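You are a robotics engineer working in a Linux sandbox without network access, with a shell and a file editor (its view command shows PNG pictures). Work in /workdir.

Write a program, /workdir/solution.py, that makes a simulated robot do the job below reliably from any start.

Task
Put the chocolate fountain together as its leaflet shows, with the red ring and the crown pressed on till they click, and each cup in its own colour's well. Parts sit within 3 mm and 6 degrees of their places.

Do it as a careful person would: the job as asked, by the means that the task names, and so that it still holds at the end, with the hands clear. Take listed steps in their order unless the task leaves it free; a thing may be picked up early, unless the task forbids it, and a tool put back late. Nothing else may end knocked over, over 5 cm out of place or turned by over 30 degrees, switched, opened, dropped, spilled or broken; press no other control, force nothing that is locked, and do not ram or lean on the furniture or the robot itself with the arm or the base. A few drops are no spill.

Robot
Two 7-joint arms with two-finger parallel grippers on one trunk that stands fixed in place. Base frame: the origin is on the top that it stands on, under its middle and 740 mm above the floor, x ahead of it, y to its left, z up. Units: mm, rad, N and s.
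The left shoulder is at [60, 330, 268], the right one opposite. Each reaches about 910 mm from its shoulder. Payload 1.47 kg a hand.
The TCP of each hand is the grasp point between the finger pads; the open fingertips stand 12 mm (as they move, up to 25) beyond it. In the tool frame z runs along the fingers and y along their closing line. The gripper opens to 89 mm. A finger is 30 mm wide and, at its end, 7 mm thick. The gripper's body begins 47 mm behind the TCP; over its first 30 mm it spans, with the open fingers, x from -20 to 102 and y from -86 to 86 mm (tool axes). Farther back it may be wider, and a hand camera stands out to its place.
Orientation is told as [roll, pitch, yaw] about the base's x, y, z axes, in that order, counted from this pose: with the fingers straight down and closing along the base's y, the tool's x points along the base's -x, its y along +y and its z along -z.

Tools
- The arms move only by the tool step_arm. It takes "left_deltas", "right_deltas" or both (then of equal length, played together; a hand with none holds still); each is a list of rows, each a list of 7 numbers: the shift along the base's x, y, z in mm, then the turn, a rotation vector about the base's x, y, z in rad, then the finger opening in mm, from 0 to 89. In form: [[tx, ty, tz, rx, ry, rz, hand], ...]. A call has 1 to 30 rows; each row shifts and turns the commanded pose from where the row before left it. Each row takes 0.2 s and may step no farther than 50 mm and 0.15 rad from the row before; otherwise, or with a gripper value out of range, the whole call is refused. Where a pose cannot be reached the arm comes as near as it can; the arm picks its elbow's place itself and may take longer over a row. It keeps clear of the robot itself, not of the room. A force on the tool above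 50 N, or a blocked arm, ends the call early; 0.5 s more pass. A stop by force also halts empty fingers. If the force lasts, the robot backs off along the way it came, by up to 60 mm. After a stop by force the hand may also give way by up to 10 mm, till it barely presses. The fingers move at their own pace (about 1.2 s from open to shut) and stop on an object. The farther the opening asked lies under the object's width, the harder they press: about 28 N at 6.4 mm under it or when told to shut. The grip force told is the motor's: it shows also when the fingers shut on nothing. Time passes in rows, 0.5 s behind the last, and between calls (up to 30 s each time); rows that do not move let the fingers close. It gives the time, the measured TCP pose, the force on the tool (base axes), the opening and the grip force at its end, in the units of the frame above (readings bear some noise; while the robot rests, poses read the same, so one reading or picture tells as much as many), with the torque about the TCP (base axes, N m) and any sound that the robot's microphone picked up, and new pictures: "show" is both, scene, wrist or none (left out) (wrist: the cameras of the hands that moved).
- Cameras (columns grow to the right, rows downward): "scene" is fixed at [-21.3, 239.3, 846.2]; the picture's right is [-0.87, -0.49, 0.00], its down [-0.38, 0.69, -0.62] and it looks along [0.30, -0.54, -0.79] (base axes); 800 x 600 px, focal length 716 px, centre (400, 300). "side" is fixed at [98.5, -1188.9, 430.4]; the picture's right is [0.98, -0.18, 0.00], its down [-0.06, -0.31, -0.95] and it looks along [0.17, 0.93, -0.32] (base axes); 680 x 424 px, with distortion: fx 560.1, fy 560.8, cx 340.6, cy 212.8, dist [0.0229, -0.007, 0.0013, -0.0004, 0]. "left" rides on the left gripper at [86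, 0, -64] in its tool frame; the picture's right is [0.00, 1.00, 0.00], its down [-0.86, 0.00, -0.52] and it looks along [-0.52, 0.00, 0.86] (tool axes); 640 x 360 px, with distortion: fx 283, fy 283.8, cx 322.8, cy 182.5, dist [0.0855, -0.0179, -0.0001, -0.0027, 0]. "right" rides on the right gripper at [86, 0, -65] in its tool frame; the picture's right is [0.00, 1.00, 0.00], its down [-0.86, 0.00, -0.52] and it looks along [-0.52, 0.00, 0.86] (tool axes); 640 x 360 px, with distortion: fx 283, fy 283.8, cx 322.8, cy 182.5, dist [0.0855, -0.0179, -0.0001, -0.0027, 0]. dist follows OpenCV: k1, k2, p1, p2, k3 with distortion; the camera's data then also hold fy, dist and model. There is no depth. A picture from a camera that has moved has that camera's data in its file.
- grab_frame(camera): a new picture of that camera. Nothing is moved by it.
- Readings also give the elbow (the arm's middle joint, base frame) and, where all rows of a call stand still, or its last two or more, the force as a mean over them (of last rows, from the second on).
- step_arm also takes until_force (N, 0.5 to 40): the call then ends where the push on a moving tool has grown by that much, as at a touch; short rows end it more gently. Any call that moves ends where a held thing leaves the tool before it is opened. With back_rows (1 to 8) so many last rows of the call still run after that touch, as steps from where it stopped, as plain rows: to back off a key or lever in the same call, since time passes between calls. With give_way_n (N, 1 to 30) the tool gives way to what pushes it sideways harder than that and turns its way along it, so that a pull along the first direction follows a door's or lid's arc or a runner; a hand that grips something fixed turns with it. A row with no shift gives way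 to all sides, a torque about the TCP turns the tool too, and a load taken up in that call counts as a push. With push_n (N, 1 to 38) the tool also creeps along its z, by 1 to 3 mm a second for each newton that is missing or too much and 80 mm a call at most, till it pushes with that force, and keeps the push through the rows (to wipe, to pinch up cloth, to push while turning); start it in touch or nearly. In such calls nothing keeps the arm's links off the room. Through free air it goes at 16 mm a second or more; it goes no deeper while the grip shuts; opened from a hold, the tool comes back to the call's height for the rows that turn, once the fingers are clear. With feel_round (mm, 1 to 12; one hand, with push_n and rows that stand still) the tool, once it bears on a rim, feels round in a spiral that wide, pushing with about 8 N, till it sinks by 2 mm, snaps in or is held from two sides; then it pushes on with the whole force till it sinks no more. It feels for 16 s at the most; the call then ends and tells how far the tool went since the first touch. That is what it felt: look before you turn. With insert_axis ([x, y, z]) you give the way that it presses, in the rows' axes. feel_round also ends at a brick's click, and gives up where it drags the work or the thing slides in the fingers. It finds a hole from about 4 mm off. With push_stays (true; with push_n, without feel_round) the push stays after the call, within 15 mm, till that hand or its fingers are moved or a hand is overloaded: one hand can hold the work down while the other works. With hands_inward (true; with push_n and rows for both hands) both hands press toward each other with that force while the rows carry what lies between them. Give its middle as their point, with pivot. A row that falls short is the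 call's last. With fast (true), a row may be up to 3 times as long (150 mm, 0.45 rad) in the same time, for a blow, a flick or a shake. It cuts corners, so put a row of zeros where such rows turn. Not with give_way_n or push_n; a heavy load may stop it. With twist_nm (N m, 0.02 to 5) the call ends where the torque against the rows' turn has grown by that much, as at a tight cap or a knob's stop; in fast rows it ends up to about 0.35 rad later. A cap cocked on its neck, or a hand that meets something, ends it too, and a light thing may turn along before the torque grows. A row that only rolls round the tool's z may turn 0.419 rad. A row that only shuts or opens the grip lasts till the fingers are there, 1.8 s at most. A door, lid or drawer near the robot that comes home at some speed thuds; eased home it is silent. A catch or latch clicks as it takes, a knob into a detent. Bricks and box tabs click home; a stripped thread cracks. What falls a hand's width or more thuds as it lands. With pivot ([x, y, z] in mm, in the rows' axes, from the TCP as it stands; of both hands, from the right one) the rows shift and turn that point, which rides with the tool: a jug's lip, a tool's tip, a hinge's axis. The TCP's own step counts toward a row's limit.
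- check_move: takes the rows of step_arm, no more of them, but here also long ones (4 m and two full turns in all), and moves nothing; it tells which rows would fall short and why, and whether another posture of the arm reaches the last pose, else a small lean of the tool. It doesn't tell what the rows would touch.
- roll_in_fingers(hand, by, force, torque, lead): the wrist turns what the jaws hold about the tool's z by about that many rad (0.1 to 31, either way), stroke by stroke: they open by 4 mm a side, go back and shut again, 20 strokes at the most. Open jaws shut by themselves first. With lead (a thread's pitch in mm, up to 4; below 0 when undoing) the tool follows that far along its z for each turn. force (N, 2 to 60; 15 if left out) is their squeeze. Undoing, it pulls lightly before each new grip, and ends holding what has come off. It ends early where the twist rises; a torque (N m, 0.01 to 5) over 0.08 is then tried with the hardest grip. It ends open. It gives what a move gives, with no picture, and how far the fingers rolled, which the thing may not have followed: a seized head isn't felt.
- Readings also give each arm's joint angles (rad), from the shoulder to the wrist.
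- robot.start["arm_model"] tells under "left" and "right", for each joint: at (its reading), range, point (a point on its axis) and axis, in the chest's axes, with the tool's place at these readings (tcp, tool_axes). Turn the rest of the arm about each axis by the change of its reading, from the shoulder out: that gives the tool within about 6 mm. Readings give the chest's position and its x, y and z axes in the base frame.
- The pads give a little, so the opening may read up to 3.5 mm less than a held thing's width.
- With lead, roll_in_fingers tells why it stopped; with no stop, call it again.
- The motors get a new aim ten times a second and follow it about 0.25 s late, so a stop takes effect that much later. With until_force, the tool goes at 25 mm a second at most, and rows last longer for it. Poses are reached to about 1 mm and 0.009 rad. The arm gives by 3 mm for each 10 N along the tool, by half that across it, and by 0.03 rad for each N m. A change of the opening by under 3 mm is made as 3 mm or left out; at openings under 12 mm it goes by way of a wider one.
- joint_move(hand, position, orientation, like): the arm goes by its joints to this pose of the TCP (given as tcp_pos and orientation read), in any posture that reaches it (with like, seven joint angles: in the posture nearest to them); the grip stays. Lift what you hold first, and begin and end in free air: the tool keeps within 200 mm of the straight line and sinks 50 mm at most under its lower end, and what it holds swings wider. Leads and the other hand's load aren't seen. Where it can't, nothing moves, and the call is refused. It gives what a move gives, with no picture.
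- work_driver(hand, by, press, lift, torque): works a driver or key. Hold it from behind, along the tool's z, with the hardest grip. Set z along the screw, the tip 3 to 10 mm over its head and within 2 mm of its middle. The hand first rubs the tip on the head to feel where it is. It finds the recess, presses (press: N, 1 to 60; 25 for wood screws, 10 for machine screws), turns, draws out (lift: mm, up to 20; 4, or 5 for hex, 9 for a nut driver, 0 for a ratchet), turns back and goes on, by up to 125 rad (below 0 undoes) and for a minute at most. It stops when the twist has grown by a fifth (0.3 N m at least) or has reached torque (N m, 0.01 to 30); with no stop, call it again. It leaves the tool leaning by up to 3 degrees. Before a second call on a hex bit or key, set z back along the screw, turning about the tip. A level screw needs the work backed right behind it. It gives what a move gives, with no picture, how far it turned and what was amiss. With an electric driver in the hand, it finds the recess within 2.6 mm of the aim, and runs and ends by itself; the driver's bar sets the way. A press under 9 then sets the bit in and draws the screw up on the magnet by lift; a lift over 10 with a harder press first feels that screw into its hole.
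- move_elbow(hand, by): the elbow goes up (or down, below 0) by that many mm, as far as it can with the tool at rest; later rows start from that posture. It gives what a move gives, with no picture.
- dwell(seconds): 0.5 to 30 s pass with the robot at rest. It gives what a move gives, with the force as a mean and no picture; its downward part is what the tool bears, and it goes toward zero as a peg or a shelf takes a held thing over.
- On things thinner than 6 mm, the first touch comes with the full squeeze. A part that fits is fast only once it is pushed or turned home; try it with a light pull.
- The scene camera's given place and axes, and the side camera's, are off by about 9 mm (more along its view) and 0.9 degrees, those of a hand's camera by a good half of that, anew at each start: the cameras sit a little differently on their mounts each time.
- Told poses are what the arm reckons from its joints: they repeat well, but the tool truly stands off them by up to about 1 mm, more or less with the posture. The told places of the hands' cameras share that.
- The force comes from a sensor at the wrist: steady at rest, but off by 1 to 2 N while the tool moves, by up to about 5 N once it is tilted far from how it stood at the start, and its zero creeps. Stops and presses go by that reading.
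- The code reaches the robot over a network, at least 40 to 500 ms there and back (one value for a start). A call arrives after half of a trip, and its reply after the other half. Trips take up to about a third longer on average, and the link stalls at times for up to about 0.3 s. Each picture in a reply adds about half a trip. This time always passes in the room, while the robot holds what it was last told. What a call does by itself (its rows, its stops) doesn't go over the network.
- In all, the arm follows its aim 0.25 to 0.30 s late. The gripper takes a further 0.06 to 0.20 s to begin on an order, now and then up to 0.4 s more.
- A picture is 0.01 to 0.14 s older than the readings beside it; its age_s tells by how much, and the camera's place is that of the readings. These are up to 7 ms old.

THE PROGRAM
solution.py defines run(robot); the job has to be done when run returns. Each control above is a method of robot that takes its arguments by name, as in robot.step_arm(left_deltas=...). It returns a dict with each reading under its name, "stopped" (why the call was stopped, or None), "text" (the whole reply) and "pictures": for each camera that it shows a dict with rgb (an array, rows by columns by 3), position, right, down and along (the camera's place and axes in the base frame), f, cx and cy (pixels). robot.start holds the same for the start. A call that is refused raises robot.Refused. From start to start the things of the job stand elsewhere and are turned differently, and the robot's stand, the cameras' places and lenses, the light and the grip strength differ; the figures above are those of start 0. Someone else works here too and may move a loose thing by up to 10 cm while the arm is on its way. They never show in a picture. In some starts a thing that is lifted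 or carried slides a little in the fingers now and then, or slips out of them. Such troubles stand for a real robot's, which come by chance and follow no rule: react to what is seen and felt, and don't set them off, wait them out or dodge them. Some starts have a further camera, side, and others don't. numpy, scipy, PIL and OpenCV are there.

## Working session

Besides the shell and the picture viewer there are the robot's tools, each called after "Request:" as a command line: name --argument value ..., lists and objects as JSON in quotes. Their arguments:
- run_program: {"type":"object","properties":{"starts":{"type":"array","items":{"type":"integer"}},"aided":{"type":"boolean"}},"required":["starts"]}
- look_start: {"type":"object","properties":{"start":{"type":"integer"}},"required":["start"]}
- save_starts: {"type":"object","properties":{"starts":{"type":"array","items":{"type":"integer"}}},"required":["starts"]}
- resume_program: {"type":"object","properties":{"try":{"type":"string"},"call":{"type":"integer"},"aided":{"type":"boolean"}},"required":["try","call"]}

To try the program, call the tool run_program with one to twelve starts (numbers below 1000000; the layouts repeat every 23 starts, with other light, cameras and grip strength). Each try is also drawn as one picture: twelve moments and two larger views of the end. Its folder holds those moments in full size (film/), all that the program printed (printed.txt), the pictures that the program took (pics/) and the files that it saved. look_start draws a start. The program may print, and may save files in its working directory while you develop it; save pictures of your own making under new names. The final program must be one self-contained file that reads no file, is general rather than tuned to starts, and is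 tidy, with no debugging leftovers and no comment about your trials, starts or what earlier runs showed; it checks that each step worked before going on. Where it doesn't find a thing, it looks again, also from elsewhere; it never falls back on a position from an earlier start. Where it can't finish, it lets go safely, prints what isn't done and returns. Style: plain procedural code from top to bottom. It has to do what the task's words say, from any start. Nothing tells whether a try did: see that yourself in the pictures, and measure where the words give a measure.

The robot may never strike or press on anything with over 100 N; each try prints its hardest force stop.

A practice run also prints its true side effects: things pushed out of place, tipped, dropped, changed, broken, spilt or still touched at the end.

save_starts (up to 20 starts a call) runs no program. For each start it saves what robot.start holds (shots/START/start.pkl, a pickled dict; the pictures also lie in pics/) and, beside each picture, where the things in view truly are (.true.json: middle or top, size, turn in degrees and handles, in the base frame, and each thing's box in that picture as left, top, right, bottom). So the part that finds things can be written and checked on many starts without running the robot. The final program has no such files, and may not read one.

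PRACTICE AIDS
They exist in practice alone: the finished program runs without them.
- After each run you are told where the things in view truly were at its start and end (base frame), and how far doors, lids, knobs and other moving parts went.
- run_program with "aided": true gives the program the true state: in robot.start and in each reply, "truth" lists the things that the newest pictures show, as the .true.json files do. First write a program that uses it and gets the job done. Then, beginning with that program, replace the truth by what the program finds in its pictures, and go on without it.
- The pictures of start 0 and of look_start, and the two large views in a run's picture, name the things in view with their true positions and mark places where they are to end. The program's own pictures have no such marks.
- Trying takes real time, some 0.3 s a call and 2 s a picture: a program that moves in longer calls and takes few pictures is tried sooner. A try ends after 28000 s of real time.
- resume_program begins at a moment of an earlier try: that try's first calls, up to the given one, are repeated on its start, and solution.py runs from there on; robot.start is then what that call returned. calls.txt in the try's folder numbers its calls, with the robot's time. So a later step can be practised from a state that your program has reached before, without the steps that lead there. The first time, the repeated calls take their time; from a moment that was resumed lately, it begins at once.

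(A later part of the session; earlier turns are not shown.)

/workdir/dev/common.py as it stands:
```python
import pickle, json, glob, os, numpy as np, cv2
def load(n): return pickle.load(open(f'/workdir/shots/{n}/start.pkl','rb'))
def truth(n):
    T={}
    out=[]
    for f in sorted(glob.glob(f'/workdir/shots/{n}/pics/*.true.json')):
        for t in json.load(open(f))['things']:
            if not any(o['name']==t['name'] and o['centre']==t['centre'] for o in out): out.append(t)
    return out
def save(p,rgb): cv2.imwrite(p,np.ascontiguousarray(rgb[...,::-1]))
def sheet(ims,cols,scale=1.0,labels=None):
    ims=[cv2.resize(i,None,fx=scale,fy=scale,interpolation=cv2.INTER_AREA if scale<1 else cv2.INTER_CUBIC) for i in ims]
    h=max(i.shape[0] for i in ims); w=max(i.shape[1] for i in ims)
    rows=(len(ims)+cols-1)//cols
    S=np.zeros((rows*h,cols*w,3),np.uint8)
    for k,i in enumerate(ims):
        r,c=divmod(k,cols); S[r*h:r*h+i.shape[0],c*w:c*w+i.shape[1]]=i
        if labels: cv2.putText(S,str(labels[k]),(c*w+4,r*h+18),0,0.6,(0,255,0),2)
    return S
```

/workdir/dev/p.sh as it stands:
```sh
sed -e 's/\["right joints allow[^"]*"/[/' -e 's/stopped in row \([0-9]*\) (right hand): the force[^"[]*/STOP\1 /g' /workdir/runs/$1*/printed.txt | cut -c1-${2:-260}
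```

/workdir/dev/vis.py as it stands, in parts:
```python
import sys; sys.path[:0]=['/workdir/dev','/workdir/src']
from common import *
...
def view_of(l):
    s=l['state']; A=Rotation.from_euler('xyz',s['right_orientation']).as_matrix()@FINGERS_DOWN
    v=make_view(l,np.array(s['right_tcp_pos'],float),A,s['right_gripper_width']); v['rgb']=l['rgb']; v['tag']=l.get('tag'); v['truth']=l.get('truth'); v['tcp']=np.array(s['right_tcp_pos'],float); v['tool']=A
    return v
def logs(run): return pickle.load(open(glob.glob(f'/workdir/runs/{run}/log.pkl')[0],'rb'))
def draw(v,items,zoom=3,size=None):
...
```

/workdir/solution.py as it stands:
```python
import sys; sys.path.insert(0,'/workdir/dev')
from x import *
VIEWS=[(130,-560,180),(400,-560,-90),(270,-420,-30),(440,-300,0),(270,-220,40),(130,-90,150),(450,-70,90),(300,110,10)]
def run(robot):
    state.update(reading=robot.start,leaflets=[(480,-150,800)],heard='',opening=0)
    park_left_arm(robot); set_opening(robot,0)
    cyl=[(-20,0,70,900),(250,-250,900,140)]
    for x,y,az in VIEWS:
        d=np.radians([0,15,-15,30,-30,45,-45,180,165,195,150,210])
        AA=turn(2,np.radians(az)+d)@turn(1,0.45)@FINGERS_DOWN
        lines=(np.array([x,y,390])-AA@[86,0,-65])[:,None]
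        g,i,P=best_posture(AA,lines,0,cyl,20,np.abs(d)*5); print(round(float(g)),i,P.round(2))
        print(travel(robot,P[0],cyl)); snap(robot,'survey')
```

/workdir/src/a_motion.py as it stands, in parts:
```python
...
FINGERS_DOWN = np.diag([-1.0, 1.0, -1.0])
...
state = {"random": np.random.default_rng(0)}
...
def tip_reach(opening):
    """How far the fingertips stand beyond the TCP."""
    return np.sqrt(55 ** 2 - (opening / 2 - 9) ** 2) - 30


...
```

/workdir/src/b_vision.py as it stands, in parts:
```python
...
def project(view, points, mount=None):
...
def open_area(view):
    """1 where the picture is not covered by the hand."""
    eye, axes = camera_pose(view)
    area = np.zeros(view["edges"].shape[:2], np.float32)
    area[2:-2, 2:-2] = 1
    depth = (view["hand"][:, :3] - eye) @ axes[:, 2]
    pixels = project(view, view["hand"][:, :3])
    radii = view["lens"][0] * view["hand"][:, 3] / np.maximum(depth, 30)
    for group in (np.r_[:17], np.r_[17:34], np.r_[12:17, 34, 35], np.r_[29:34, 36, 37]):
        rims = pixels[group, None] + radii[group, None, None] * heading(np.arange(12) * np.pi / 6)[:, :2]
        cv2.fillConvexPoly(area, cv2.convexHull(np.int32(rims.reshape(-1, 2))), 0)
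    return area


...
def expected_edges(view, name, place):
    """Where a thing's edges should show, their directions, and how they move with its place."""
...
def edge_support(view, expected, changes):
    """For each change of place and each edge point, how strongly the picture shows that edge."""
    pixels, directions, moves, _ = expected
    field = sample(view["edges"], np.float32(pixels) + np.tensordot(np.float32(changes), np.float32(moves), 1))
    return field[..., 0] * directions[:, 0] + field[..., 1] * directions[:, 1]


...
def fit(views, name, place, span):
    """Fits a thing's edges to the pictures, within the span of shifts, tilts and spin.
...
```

View /tmp/a.png

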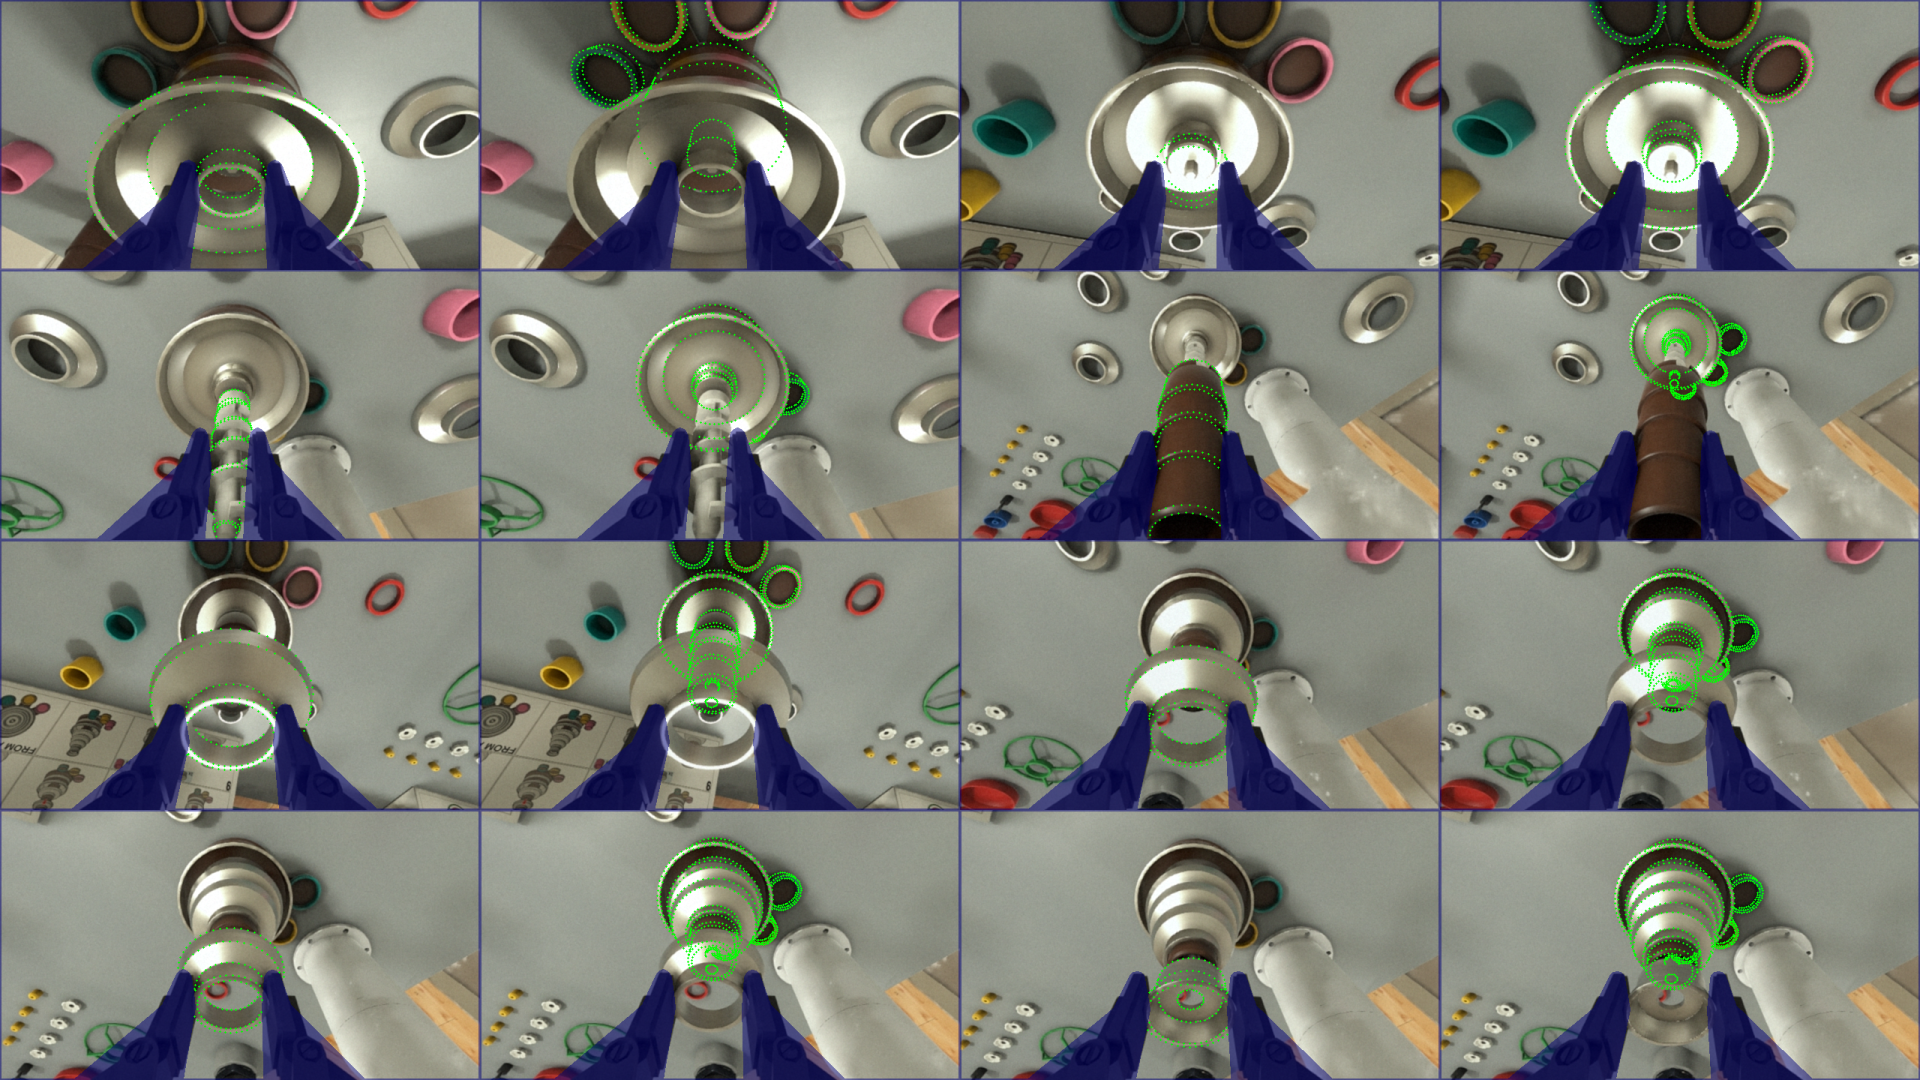

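```bash
cd /workdir && python3 - <<'E'
s=open('/workdir/src/b_vision.py').read()
s=s.replace('''    return area
''','''    if "load" in view:
        cv2.fillConvexPoly(area, cv2.convexHull(np.int32(project(view, view["load"]))), 0)
    return area
''')
open('/workdir/src/b_vision.py','w').write(s)
E
grep -n "load" src/b_vision.py
cat > /tmp/t10.py <<'E'
import sys; sys.path.insert(0,'/workdir/dev')
from vis import *
k,XY=pickle.load(open('/workdir/dev/cal100c.pkl','rb')); state['mount']=np.r_[k[:3],k[3:6]/200]
L=logs('013_start100'); ims=[]
for l in L:
    if l['tag'] not in('auger grip','auger lift','auger above'): continue
    v=view_of(l); A=v['tool']@FINGERS_DOWN; o=v['tcp']+v['tool'][:,2]*(tip_reach(25.6)+55)
    for dz in (-8,-6,-4,-2,0,2,4):
        p,sh=fit([v],'auger',(o+dz*A[:,2],A,0),[5,1.5,0,0.02,0.1,np.pi]); print(dz,((p[0]-o)@A).round(1),(A.T@p[1])[:2,2].round(3),sh.round(2),edge_support(v,expected_edges(v,'auger',p),np.zeros((1,6))).mean().round(3))
        if dz==0: ims.append(draw(v,[('auger',p)],zoom=4)[500:,1000:1560])
save('/tmp/a.png',sheet(ims,3))
E
python3 /tmp/t10.py
```

```text
153:    if "load" in view:
154:        cv2.fillConvexPoly(area, cv2.convexHull(np.int32(project(view, view["load"]))), 0)
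-8 [ 0.7  0.9 -8. ] [-0.002  0.003] [0.55] 0.214
-6 [ 1.3  1.3 -5.9] [ 0.037 -0.013] [0.52] 0.215
-4 [ 0.6  1.4 -3.9] [ 0.042 -0.017] [0.53] 0.233
-2 [-0.   1.2 -2. ] [-0.001  0.   ] [0.59] 0.251
0 [-0.7  1.3  0. ] [-0.005 -0.002] [0.57] 0.251
2 [-1.4  1.3  2. ] [-0.029  0.   ] [0.58] 0.247
4 [0.8 2.  4. ] [-0.001 -0.008] [0.46] 0.203
-8 [ 2.3 -0.5 -7.8] [-0.064  0.018] [0.51] 0.203
-6 [ 2.  -0.6 -5.9] [-0.035  0.023] [0.53] 0.221
-4 [ 0.6  0.6 -4. ] [0.018 0.006] [0.51] 0.197
-2 [-0.3  0.7 -2. ] [0.007 0.006] [0.49] 0.223
0 [-0.3 -0.5  0. ] [-0.019  0.017] [0.52] 0.218
2 [-1.3  0.1  2.1] [-0.039  0.011] [0.54] 0.239
4 [ 0.7 -0.1  4. ] [-0.01   0.011] [0.47] 0.207
-8 [ 0.7  0.3 -8. ] [0.005 0.01 ] [0.51] 0.205
-6 [ 2.5  0.2 -6. ] [0.018 0.009] [0.58] 0.23
-4 [ 1.7  0.2 -4. ] [0.014 0.009] [0.57] 0.25
-2 [ 0.9  0.1 -2. ] [0.019 0.014] [0.56] 0.244
0 [0.  0.6 0. ] [0.011 0.003] [0.55] 0.237
2 [-0.9  0.8  2. ] [0.003 0.001] [0.51] 0.231
4 [-1.8  0.8  4. ] [-0.02 -0.  ] [0.48] 0.202
```

View /tmp/a.png

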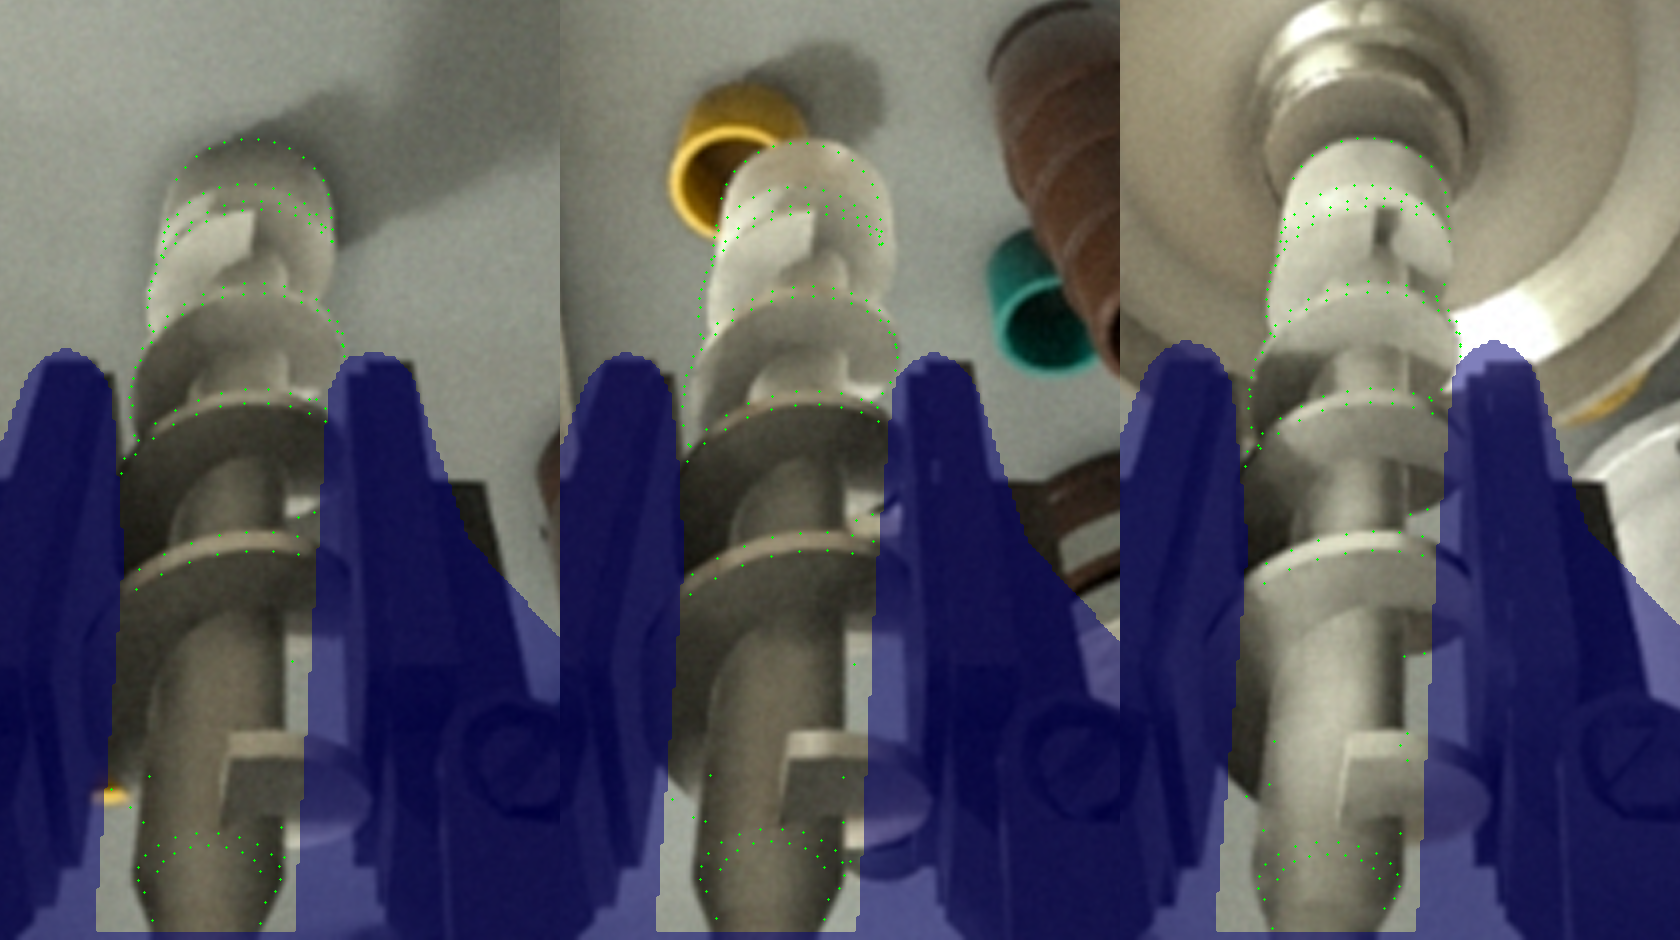

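```bash
cd /workdir && cat runs/017_start100/solution.py; sh dev/p.sh 017 230; sh dev/p.sh 016 250 | tail -32; grep -o "stopped in row[^\"]*" runs/013_start100/printed.txt | head -2
```

```text
import sys; sys.path.insert(0,'/workdir/dev')
from x import *
def run(robot):
    state.update(reading=robot.start,leaflets=[(487,-430,210),(487,410,210)],heard='',opening=52)
    park_left_arm(robot)
    B=np.array([261.45,-317.7]); cyl=[(-20,0,70,600),(317,-532,27,136),(395,-586,13,122)]
    w=34; z=55+tip_reach(w); set_opening(robot,50)
    R=station(robot,(*B,z),[0,60,120,180],50,cyl)
    move_to(robot,np.array([*B,z+25])); settle_at(robot,np.array([*B,z+25]),R)
    move_to(robot,np.array([*B,z]),step=5,until_force=8); settle_at(robot,np.array([*B,z]),R); tell('down')
    set_opening(robot,24); tell('grip')
    for k in range(3):
        play(robot,rows_for(np.array([0,0,4.]),np.zeros(3),24,1.5)); tell('lift'); tru(snap(robot,'lift'),'base')
        if state['reading']['right_force'][2]<-18: break
    play(robot,rows_for(np.array([20,40,0.]),np.zeros(3),24,4),until_force=12); tell('shift'); tru(snap(robot,'shift'),'base')
    play(robot,rows_for(np.zeros(3),np.array([0,0,0.4]),24,4),until_force=12); tell('turn'); tru(snap(robot,'shift'),'base')
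    p=tool_pose()[0]; p[2]=z
    move_to(robot,p,step=1.5); tell('set'); set_opening(robot,50); move_to(robot,p+[0,0,100]); tru(snap(robot,'left'),'base')
plan 18.8 22 [-1.29 -0.79  0.75  2.41 -2.63 -1.39  1.64]
travel True [ 0.02  0.01 -0.01  0.   -0.    0.01  0.  ]
down 21.3 [261.3, -317.3, 79.6] [-0.004, -0.001, -2.444] F [-0.2, 0.0, -0.3] T [0.0, -0.03, 0.0] w 49.9 0.0 None []
grip 22.8 [261.4, -317.3, 79.6] [-0.002, -0.001, -2.444] F [-1.6, 0.3, 0.9] T [-0.33, -0.32, 0.0] w 34.1 26.6 None []
lift 24.1 [261.1, -317.3, 79.6] [-0.002, -0.001, -2.444] F [-0.4, 0.3, -12.0] T [0.07, 0.15, 0.0] w 34.1 26.9 None []
   truth [('fountain base', [235.0, -316.0, 44.0], 0, -92.0, [0.0, 87.0])]
lift 25.5 [261.0, -317.5, 82.7] [0.0, 0.0, -2.443] F [-0.1, -0.3, -15.1] T [0.03, -0.14, 0.0] w 34.1 26.7 None []
   truth [('fountain base', [235.0, -316.0, 47.0], 0, -92.0, [3.0, 90.0])]
lift 26.9 [261.8, -317.4, 90.8] [0.0, 0.0, -2.443] F [-0.1, -0.4, -14.7] T [0.04, -0.12, 0.0] w 34.1 26.5 None []
   truth [('fountain base', [236.0, -316.0, 55.0], 0, -92.0, [11.0, 98.0])]
shift 30.1 [281.8, -278.7, 90.7] [0.0, 0.0, -2.443] F [-0.1, 0.3, -14.9] T [-0.05, -0.14, 0.0] w 34.1 26.9 None []
   truth [('fountain base', [256.0, -278.0, 55.0], 0, -92.0, [11.0, 99.0])]
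turn 31.9 [281.4, -278.2, 90.8] [0.0, 0.0, -2.054] F [0.0, 0.0, -14.8] T [0.03, -0.11, 0.0] w 34.1 27.1 None []
   truth [('fountain base', [257.0, -287.0, 55.0], 0, -70.0, [10.0, 99.0])]
set 34.4 [281.5, -278.2, 79.6] [0.002, -0.007, -2.046] F [-0.4, -0.5, -14.6] T [0.11, -0.12, 0.0] w 34.1 26.7 None []
   truth [('fountain base', [257.0, -288.0, 44.0], 0, -69.0, [0.0, 87.0])]
130 [{'name': 'sealing ring', 'centre': [231.0, -170.0, 5.0], 'size': [42.0, 44.0, 10.0], 'yaw': -175.0, 'tilt': 0, 'foot_top_z': [0.0, 10.0]}]
90 [{'name': 'sealing ring', 'centre': [231.0, -170.0, 5.0], 'size': [42.0, 44.0, 10.0], 'yaw': -175.0, 'tilt': 0, 'foot_top_z': [0.0, 10.0]}]
50 [{'name': 'sealing ring', 'centre': [231.0, -170.0, 5.0], 'size': [42.0, 44.0, 10.0], 'yaw': -175.0, 'tilt': 0, 'foot_top_z': [0.0, 10.0]}]
25 [{'name': 'sealing ring', 'centre': [167.0, -141.0, 5.0], 'size': [42.0, 44.0, 10.0], 'yaw': -175.0, 'tilt': 0, 'foot_top_z': [0.0, 10.0]}]
plan 15.3 8 [ 2.8  -1.14 -0.94  2.56  2.32 -1.51  0.93]
   landed off [-0.19  0.24  0.   -0.04  0.12  0.18 -0.23] [ 2.8  -1.14 -0.94  2.56  2.32 -1.51  0.93] None
travel True [-0.19  0.24  0.   -0.04  0.12  0.18 -0.23]
180 [{'name': 'sealing ring', 'centre': [167.0, -141.0, 5.0], 'size': [42.0, 44.0, 10.0], 'yaw': -175.0, 'tilt': 0, 'foot_top_z': [0.0, 10.0]}]
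130 [{'name': 'sealing ring', 'centre': [167.0, -141.0, 5.0], 'size': [42.0, 44.0, 10.0], 'yaw': -175.0, 'tilt': 0, 'foot_top_z': [0.0, 10.0]}]
90 [{'name': 'sealing ring', 'centre': [167.0, -141.0, 5.0], 'size': [42.0, 44.0, 10.0], 'yaw': -175.0, 'tilt': 0, 'foot_top_z': [0.0, 10.0]}]
50 [{'name': 'sealing ring', 'centre': [167.0, -141.0, 5.0], 'size': [42.0, 44.0, 10.0], 'yaw': -175.0, 'tilt': 0, 'foot_top_z': [0.0, 10.0]}]
25 [{'name': 'sealing ring', 'centre': [167.0, -141.0, 5.0], 'size': [42.0, 44.0, 10.0], 'yaw': -175.0, 'tilt': 0, 'foot_top_z': [0.0, 10.0]}]
down 75.0 [167.0, -140.9, 24.7] [-0.002, 0.004, 1.396] F [0.1, 0.4, 0.2] T [-0.06, 0.02, 0.01] w 60.5 0.1 None []
grip 76.5 [167.0, -140.9, 24.8] [-0.002, 0.004, 1.396] F [0.2, 0.2, 0.1] T [-0.05, 0.01, 0.01] w 44.0 24.5 None []
lift 78.9 [167.1, -141.1, 204.9] [0.0, 0.006, 1.396] F [0.0, 0.0, -0.6] T [0.0, -0.01, 0.0] w 44.0 24.1 None []
   truth [('sealing ring', [167.0, -141.0, 185.0], 0, -175.0, [180.0, 190.0]), ('perch ring', [230.0, 130.0, 12.0], 0, -90.0, [0.0, 24.0])]
plan 48.3 4 [ 1.67 -1.01 -0.99  2.67  2.32 -1.3   0.57]
travel True [ 0.01 -0.02  0.    0.01 -0.01 -0.01  0.02]
above 86.8 [261.3, -318.0, 105.3] [0.0, -0.002, 0.7] F [-0.2, -0.4, -0.2] T [0.06, -0.02, 0.0] w 44.0 23.6 None []
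   truth [('sealing ring', [261.0, -318.0, 85.0], 0, 145.0, [80.0, 90.0])]
insert 90.2 [261.9, -317.3, 92.1] [0.0, -0.002, 0.7] F [-0.1, -0.1, 0.8] T [-0.02, 0.0, 0.01] w 44.0 23.9 STOP13 [, "STOP13 "]
   bottom at 67.15844313645044
   truth [('sealing ring', [262.0, -317.0, 72.0], 0, 145.0, [67.0, 77.0])]
press 91.6 [261.8, -317.5, 92.0] [-0.002, -0.002, 0.698] F [1.6, -0.6, 5.0] T [0.01, 0.14, 0.0] w 44.0 24.3 None []
   bottom at 67.05844313645045
press 92.9 [262.0, -317.8, 91.9] [-0.002, -0.003, 0.698] F [0.5, 1.1, 10.6] T [-0.01, 0.03, 0.0] w 44.0 23.6 None []
   bottom at 66.95844313645046
press 94.1 [262.3, -317.4, 90.8] [0.0, -0.005, 0.698] F [0.3, 2.2, 13.7] T [0.07, 0.06, 0.01] w 44.0 24.4 None [, 'heard: snap']
   bottom at 65.85844313645045
   truth [('sealing ring', [262.0, -317.0, 71.0], 0, 145.0, [66.0, 76.0])]
relieved 95.9 [262.3, -317.4, 90.9] [0.0, -0.007, 0.698] F [2.5, 1.5, 1.9] T [0.05, -0.02, 0.01] w 44.0 24.1 None []
   truth [('fountain base', [235.0, -316.0, 44.0], 0, -92.0, [0.0, 87.0]), ('fountain bowl', [262.0, -317.0, 64.0], 0, 3.0, [50.0, 78.0]), ('fountain auger', [395.0, -586.0, 61.0], 0, -97.0, [0.0, 122.0]), ('fountain tower', [317.0, -531.0, 68.0], 0,
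stopped in row 22 (right hand): the force on the tool changed by as much as was asked; the commanded pose now lies on the row's line, as far along as the tool got [
stopped in row 22 (right hand): the force on the tool changed by as much as was asked; the commanded pose now lies on the row's line, as far along as the tool got
```

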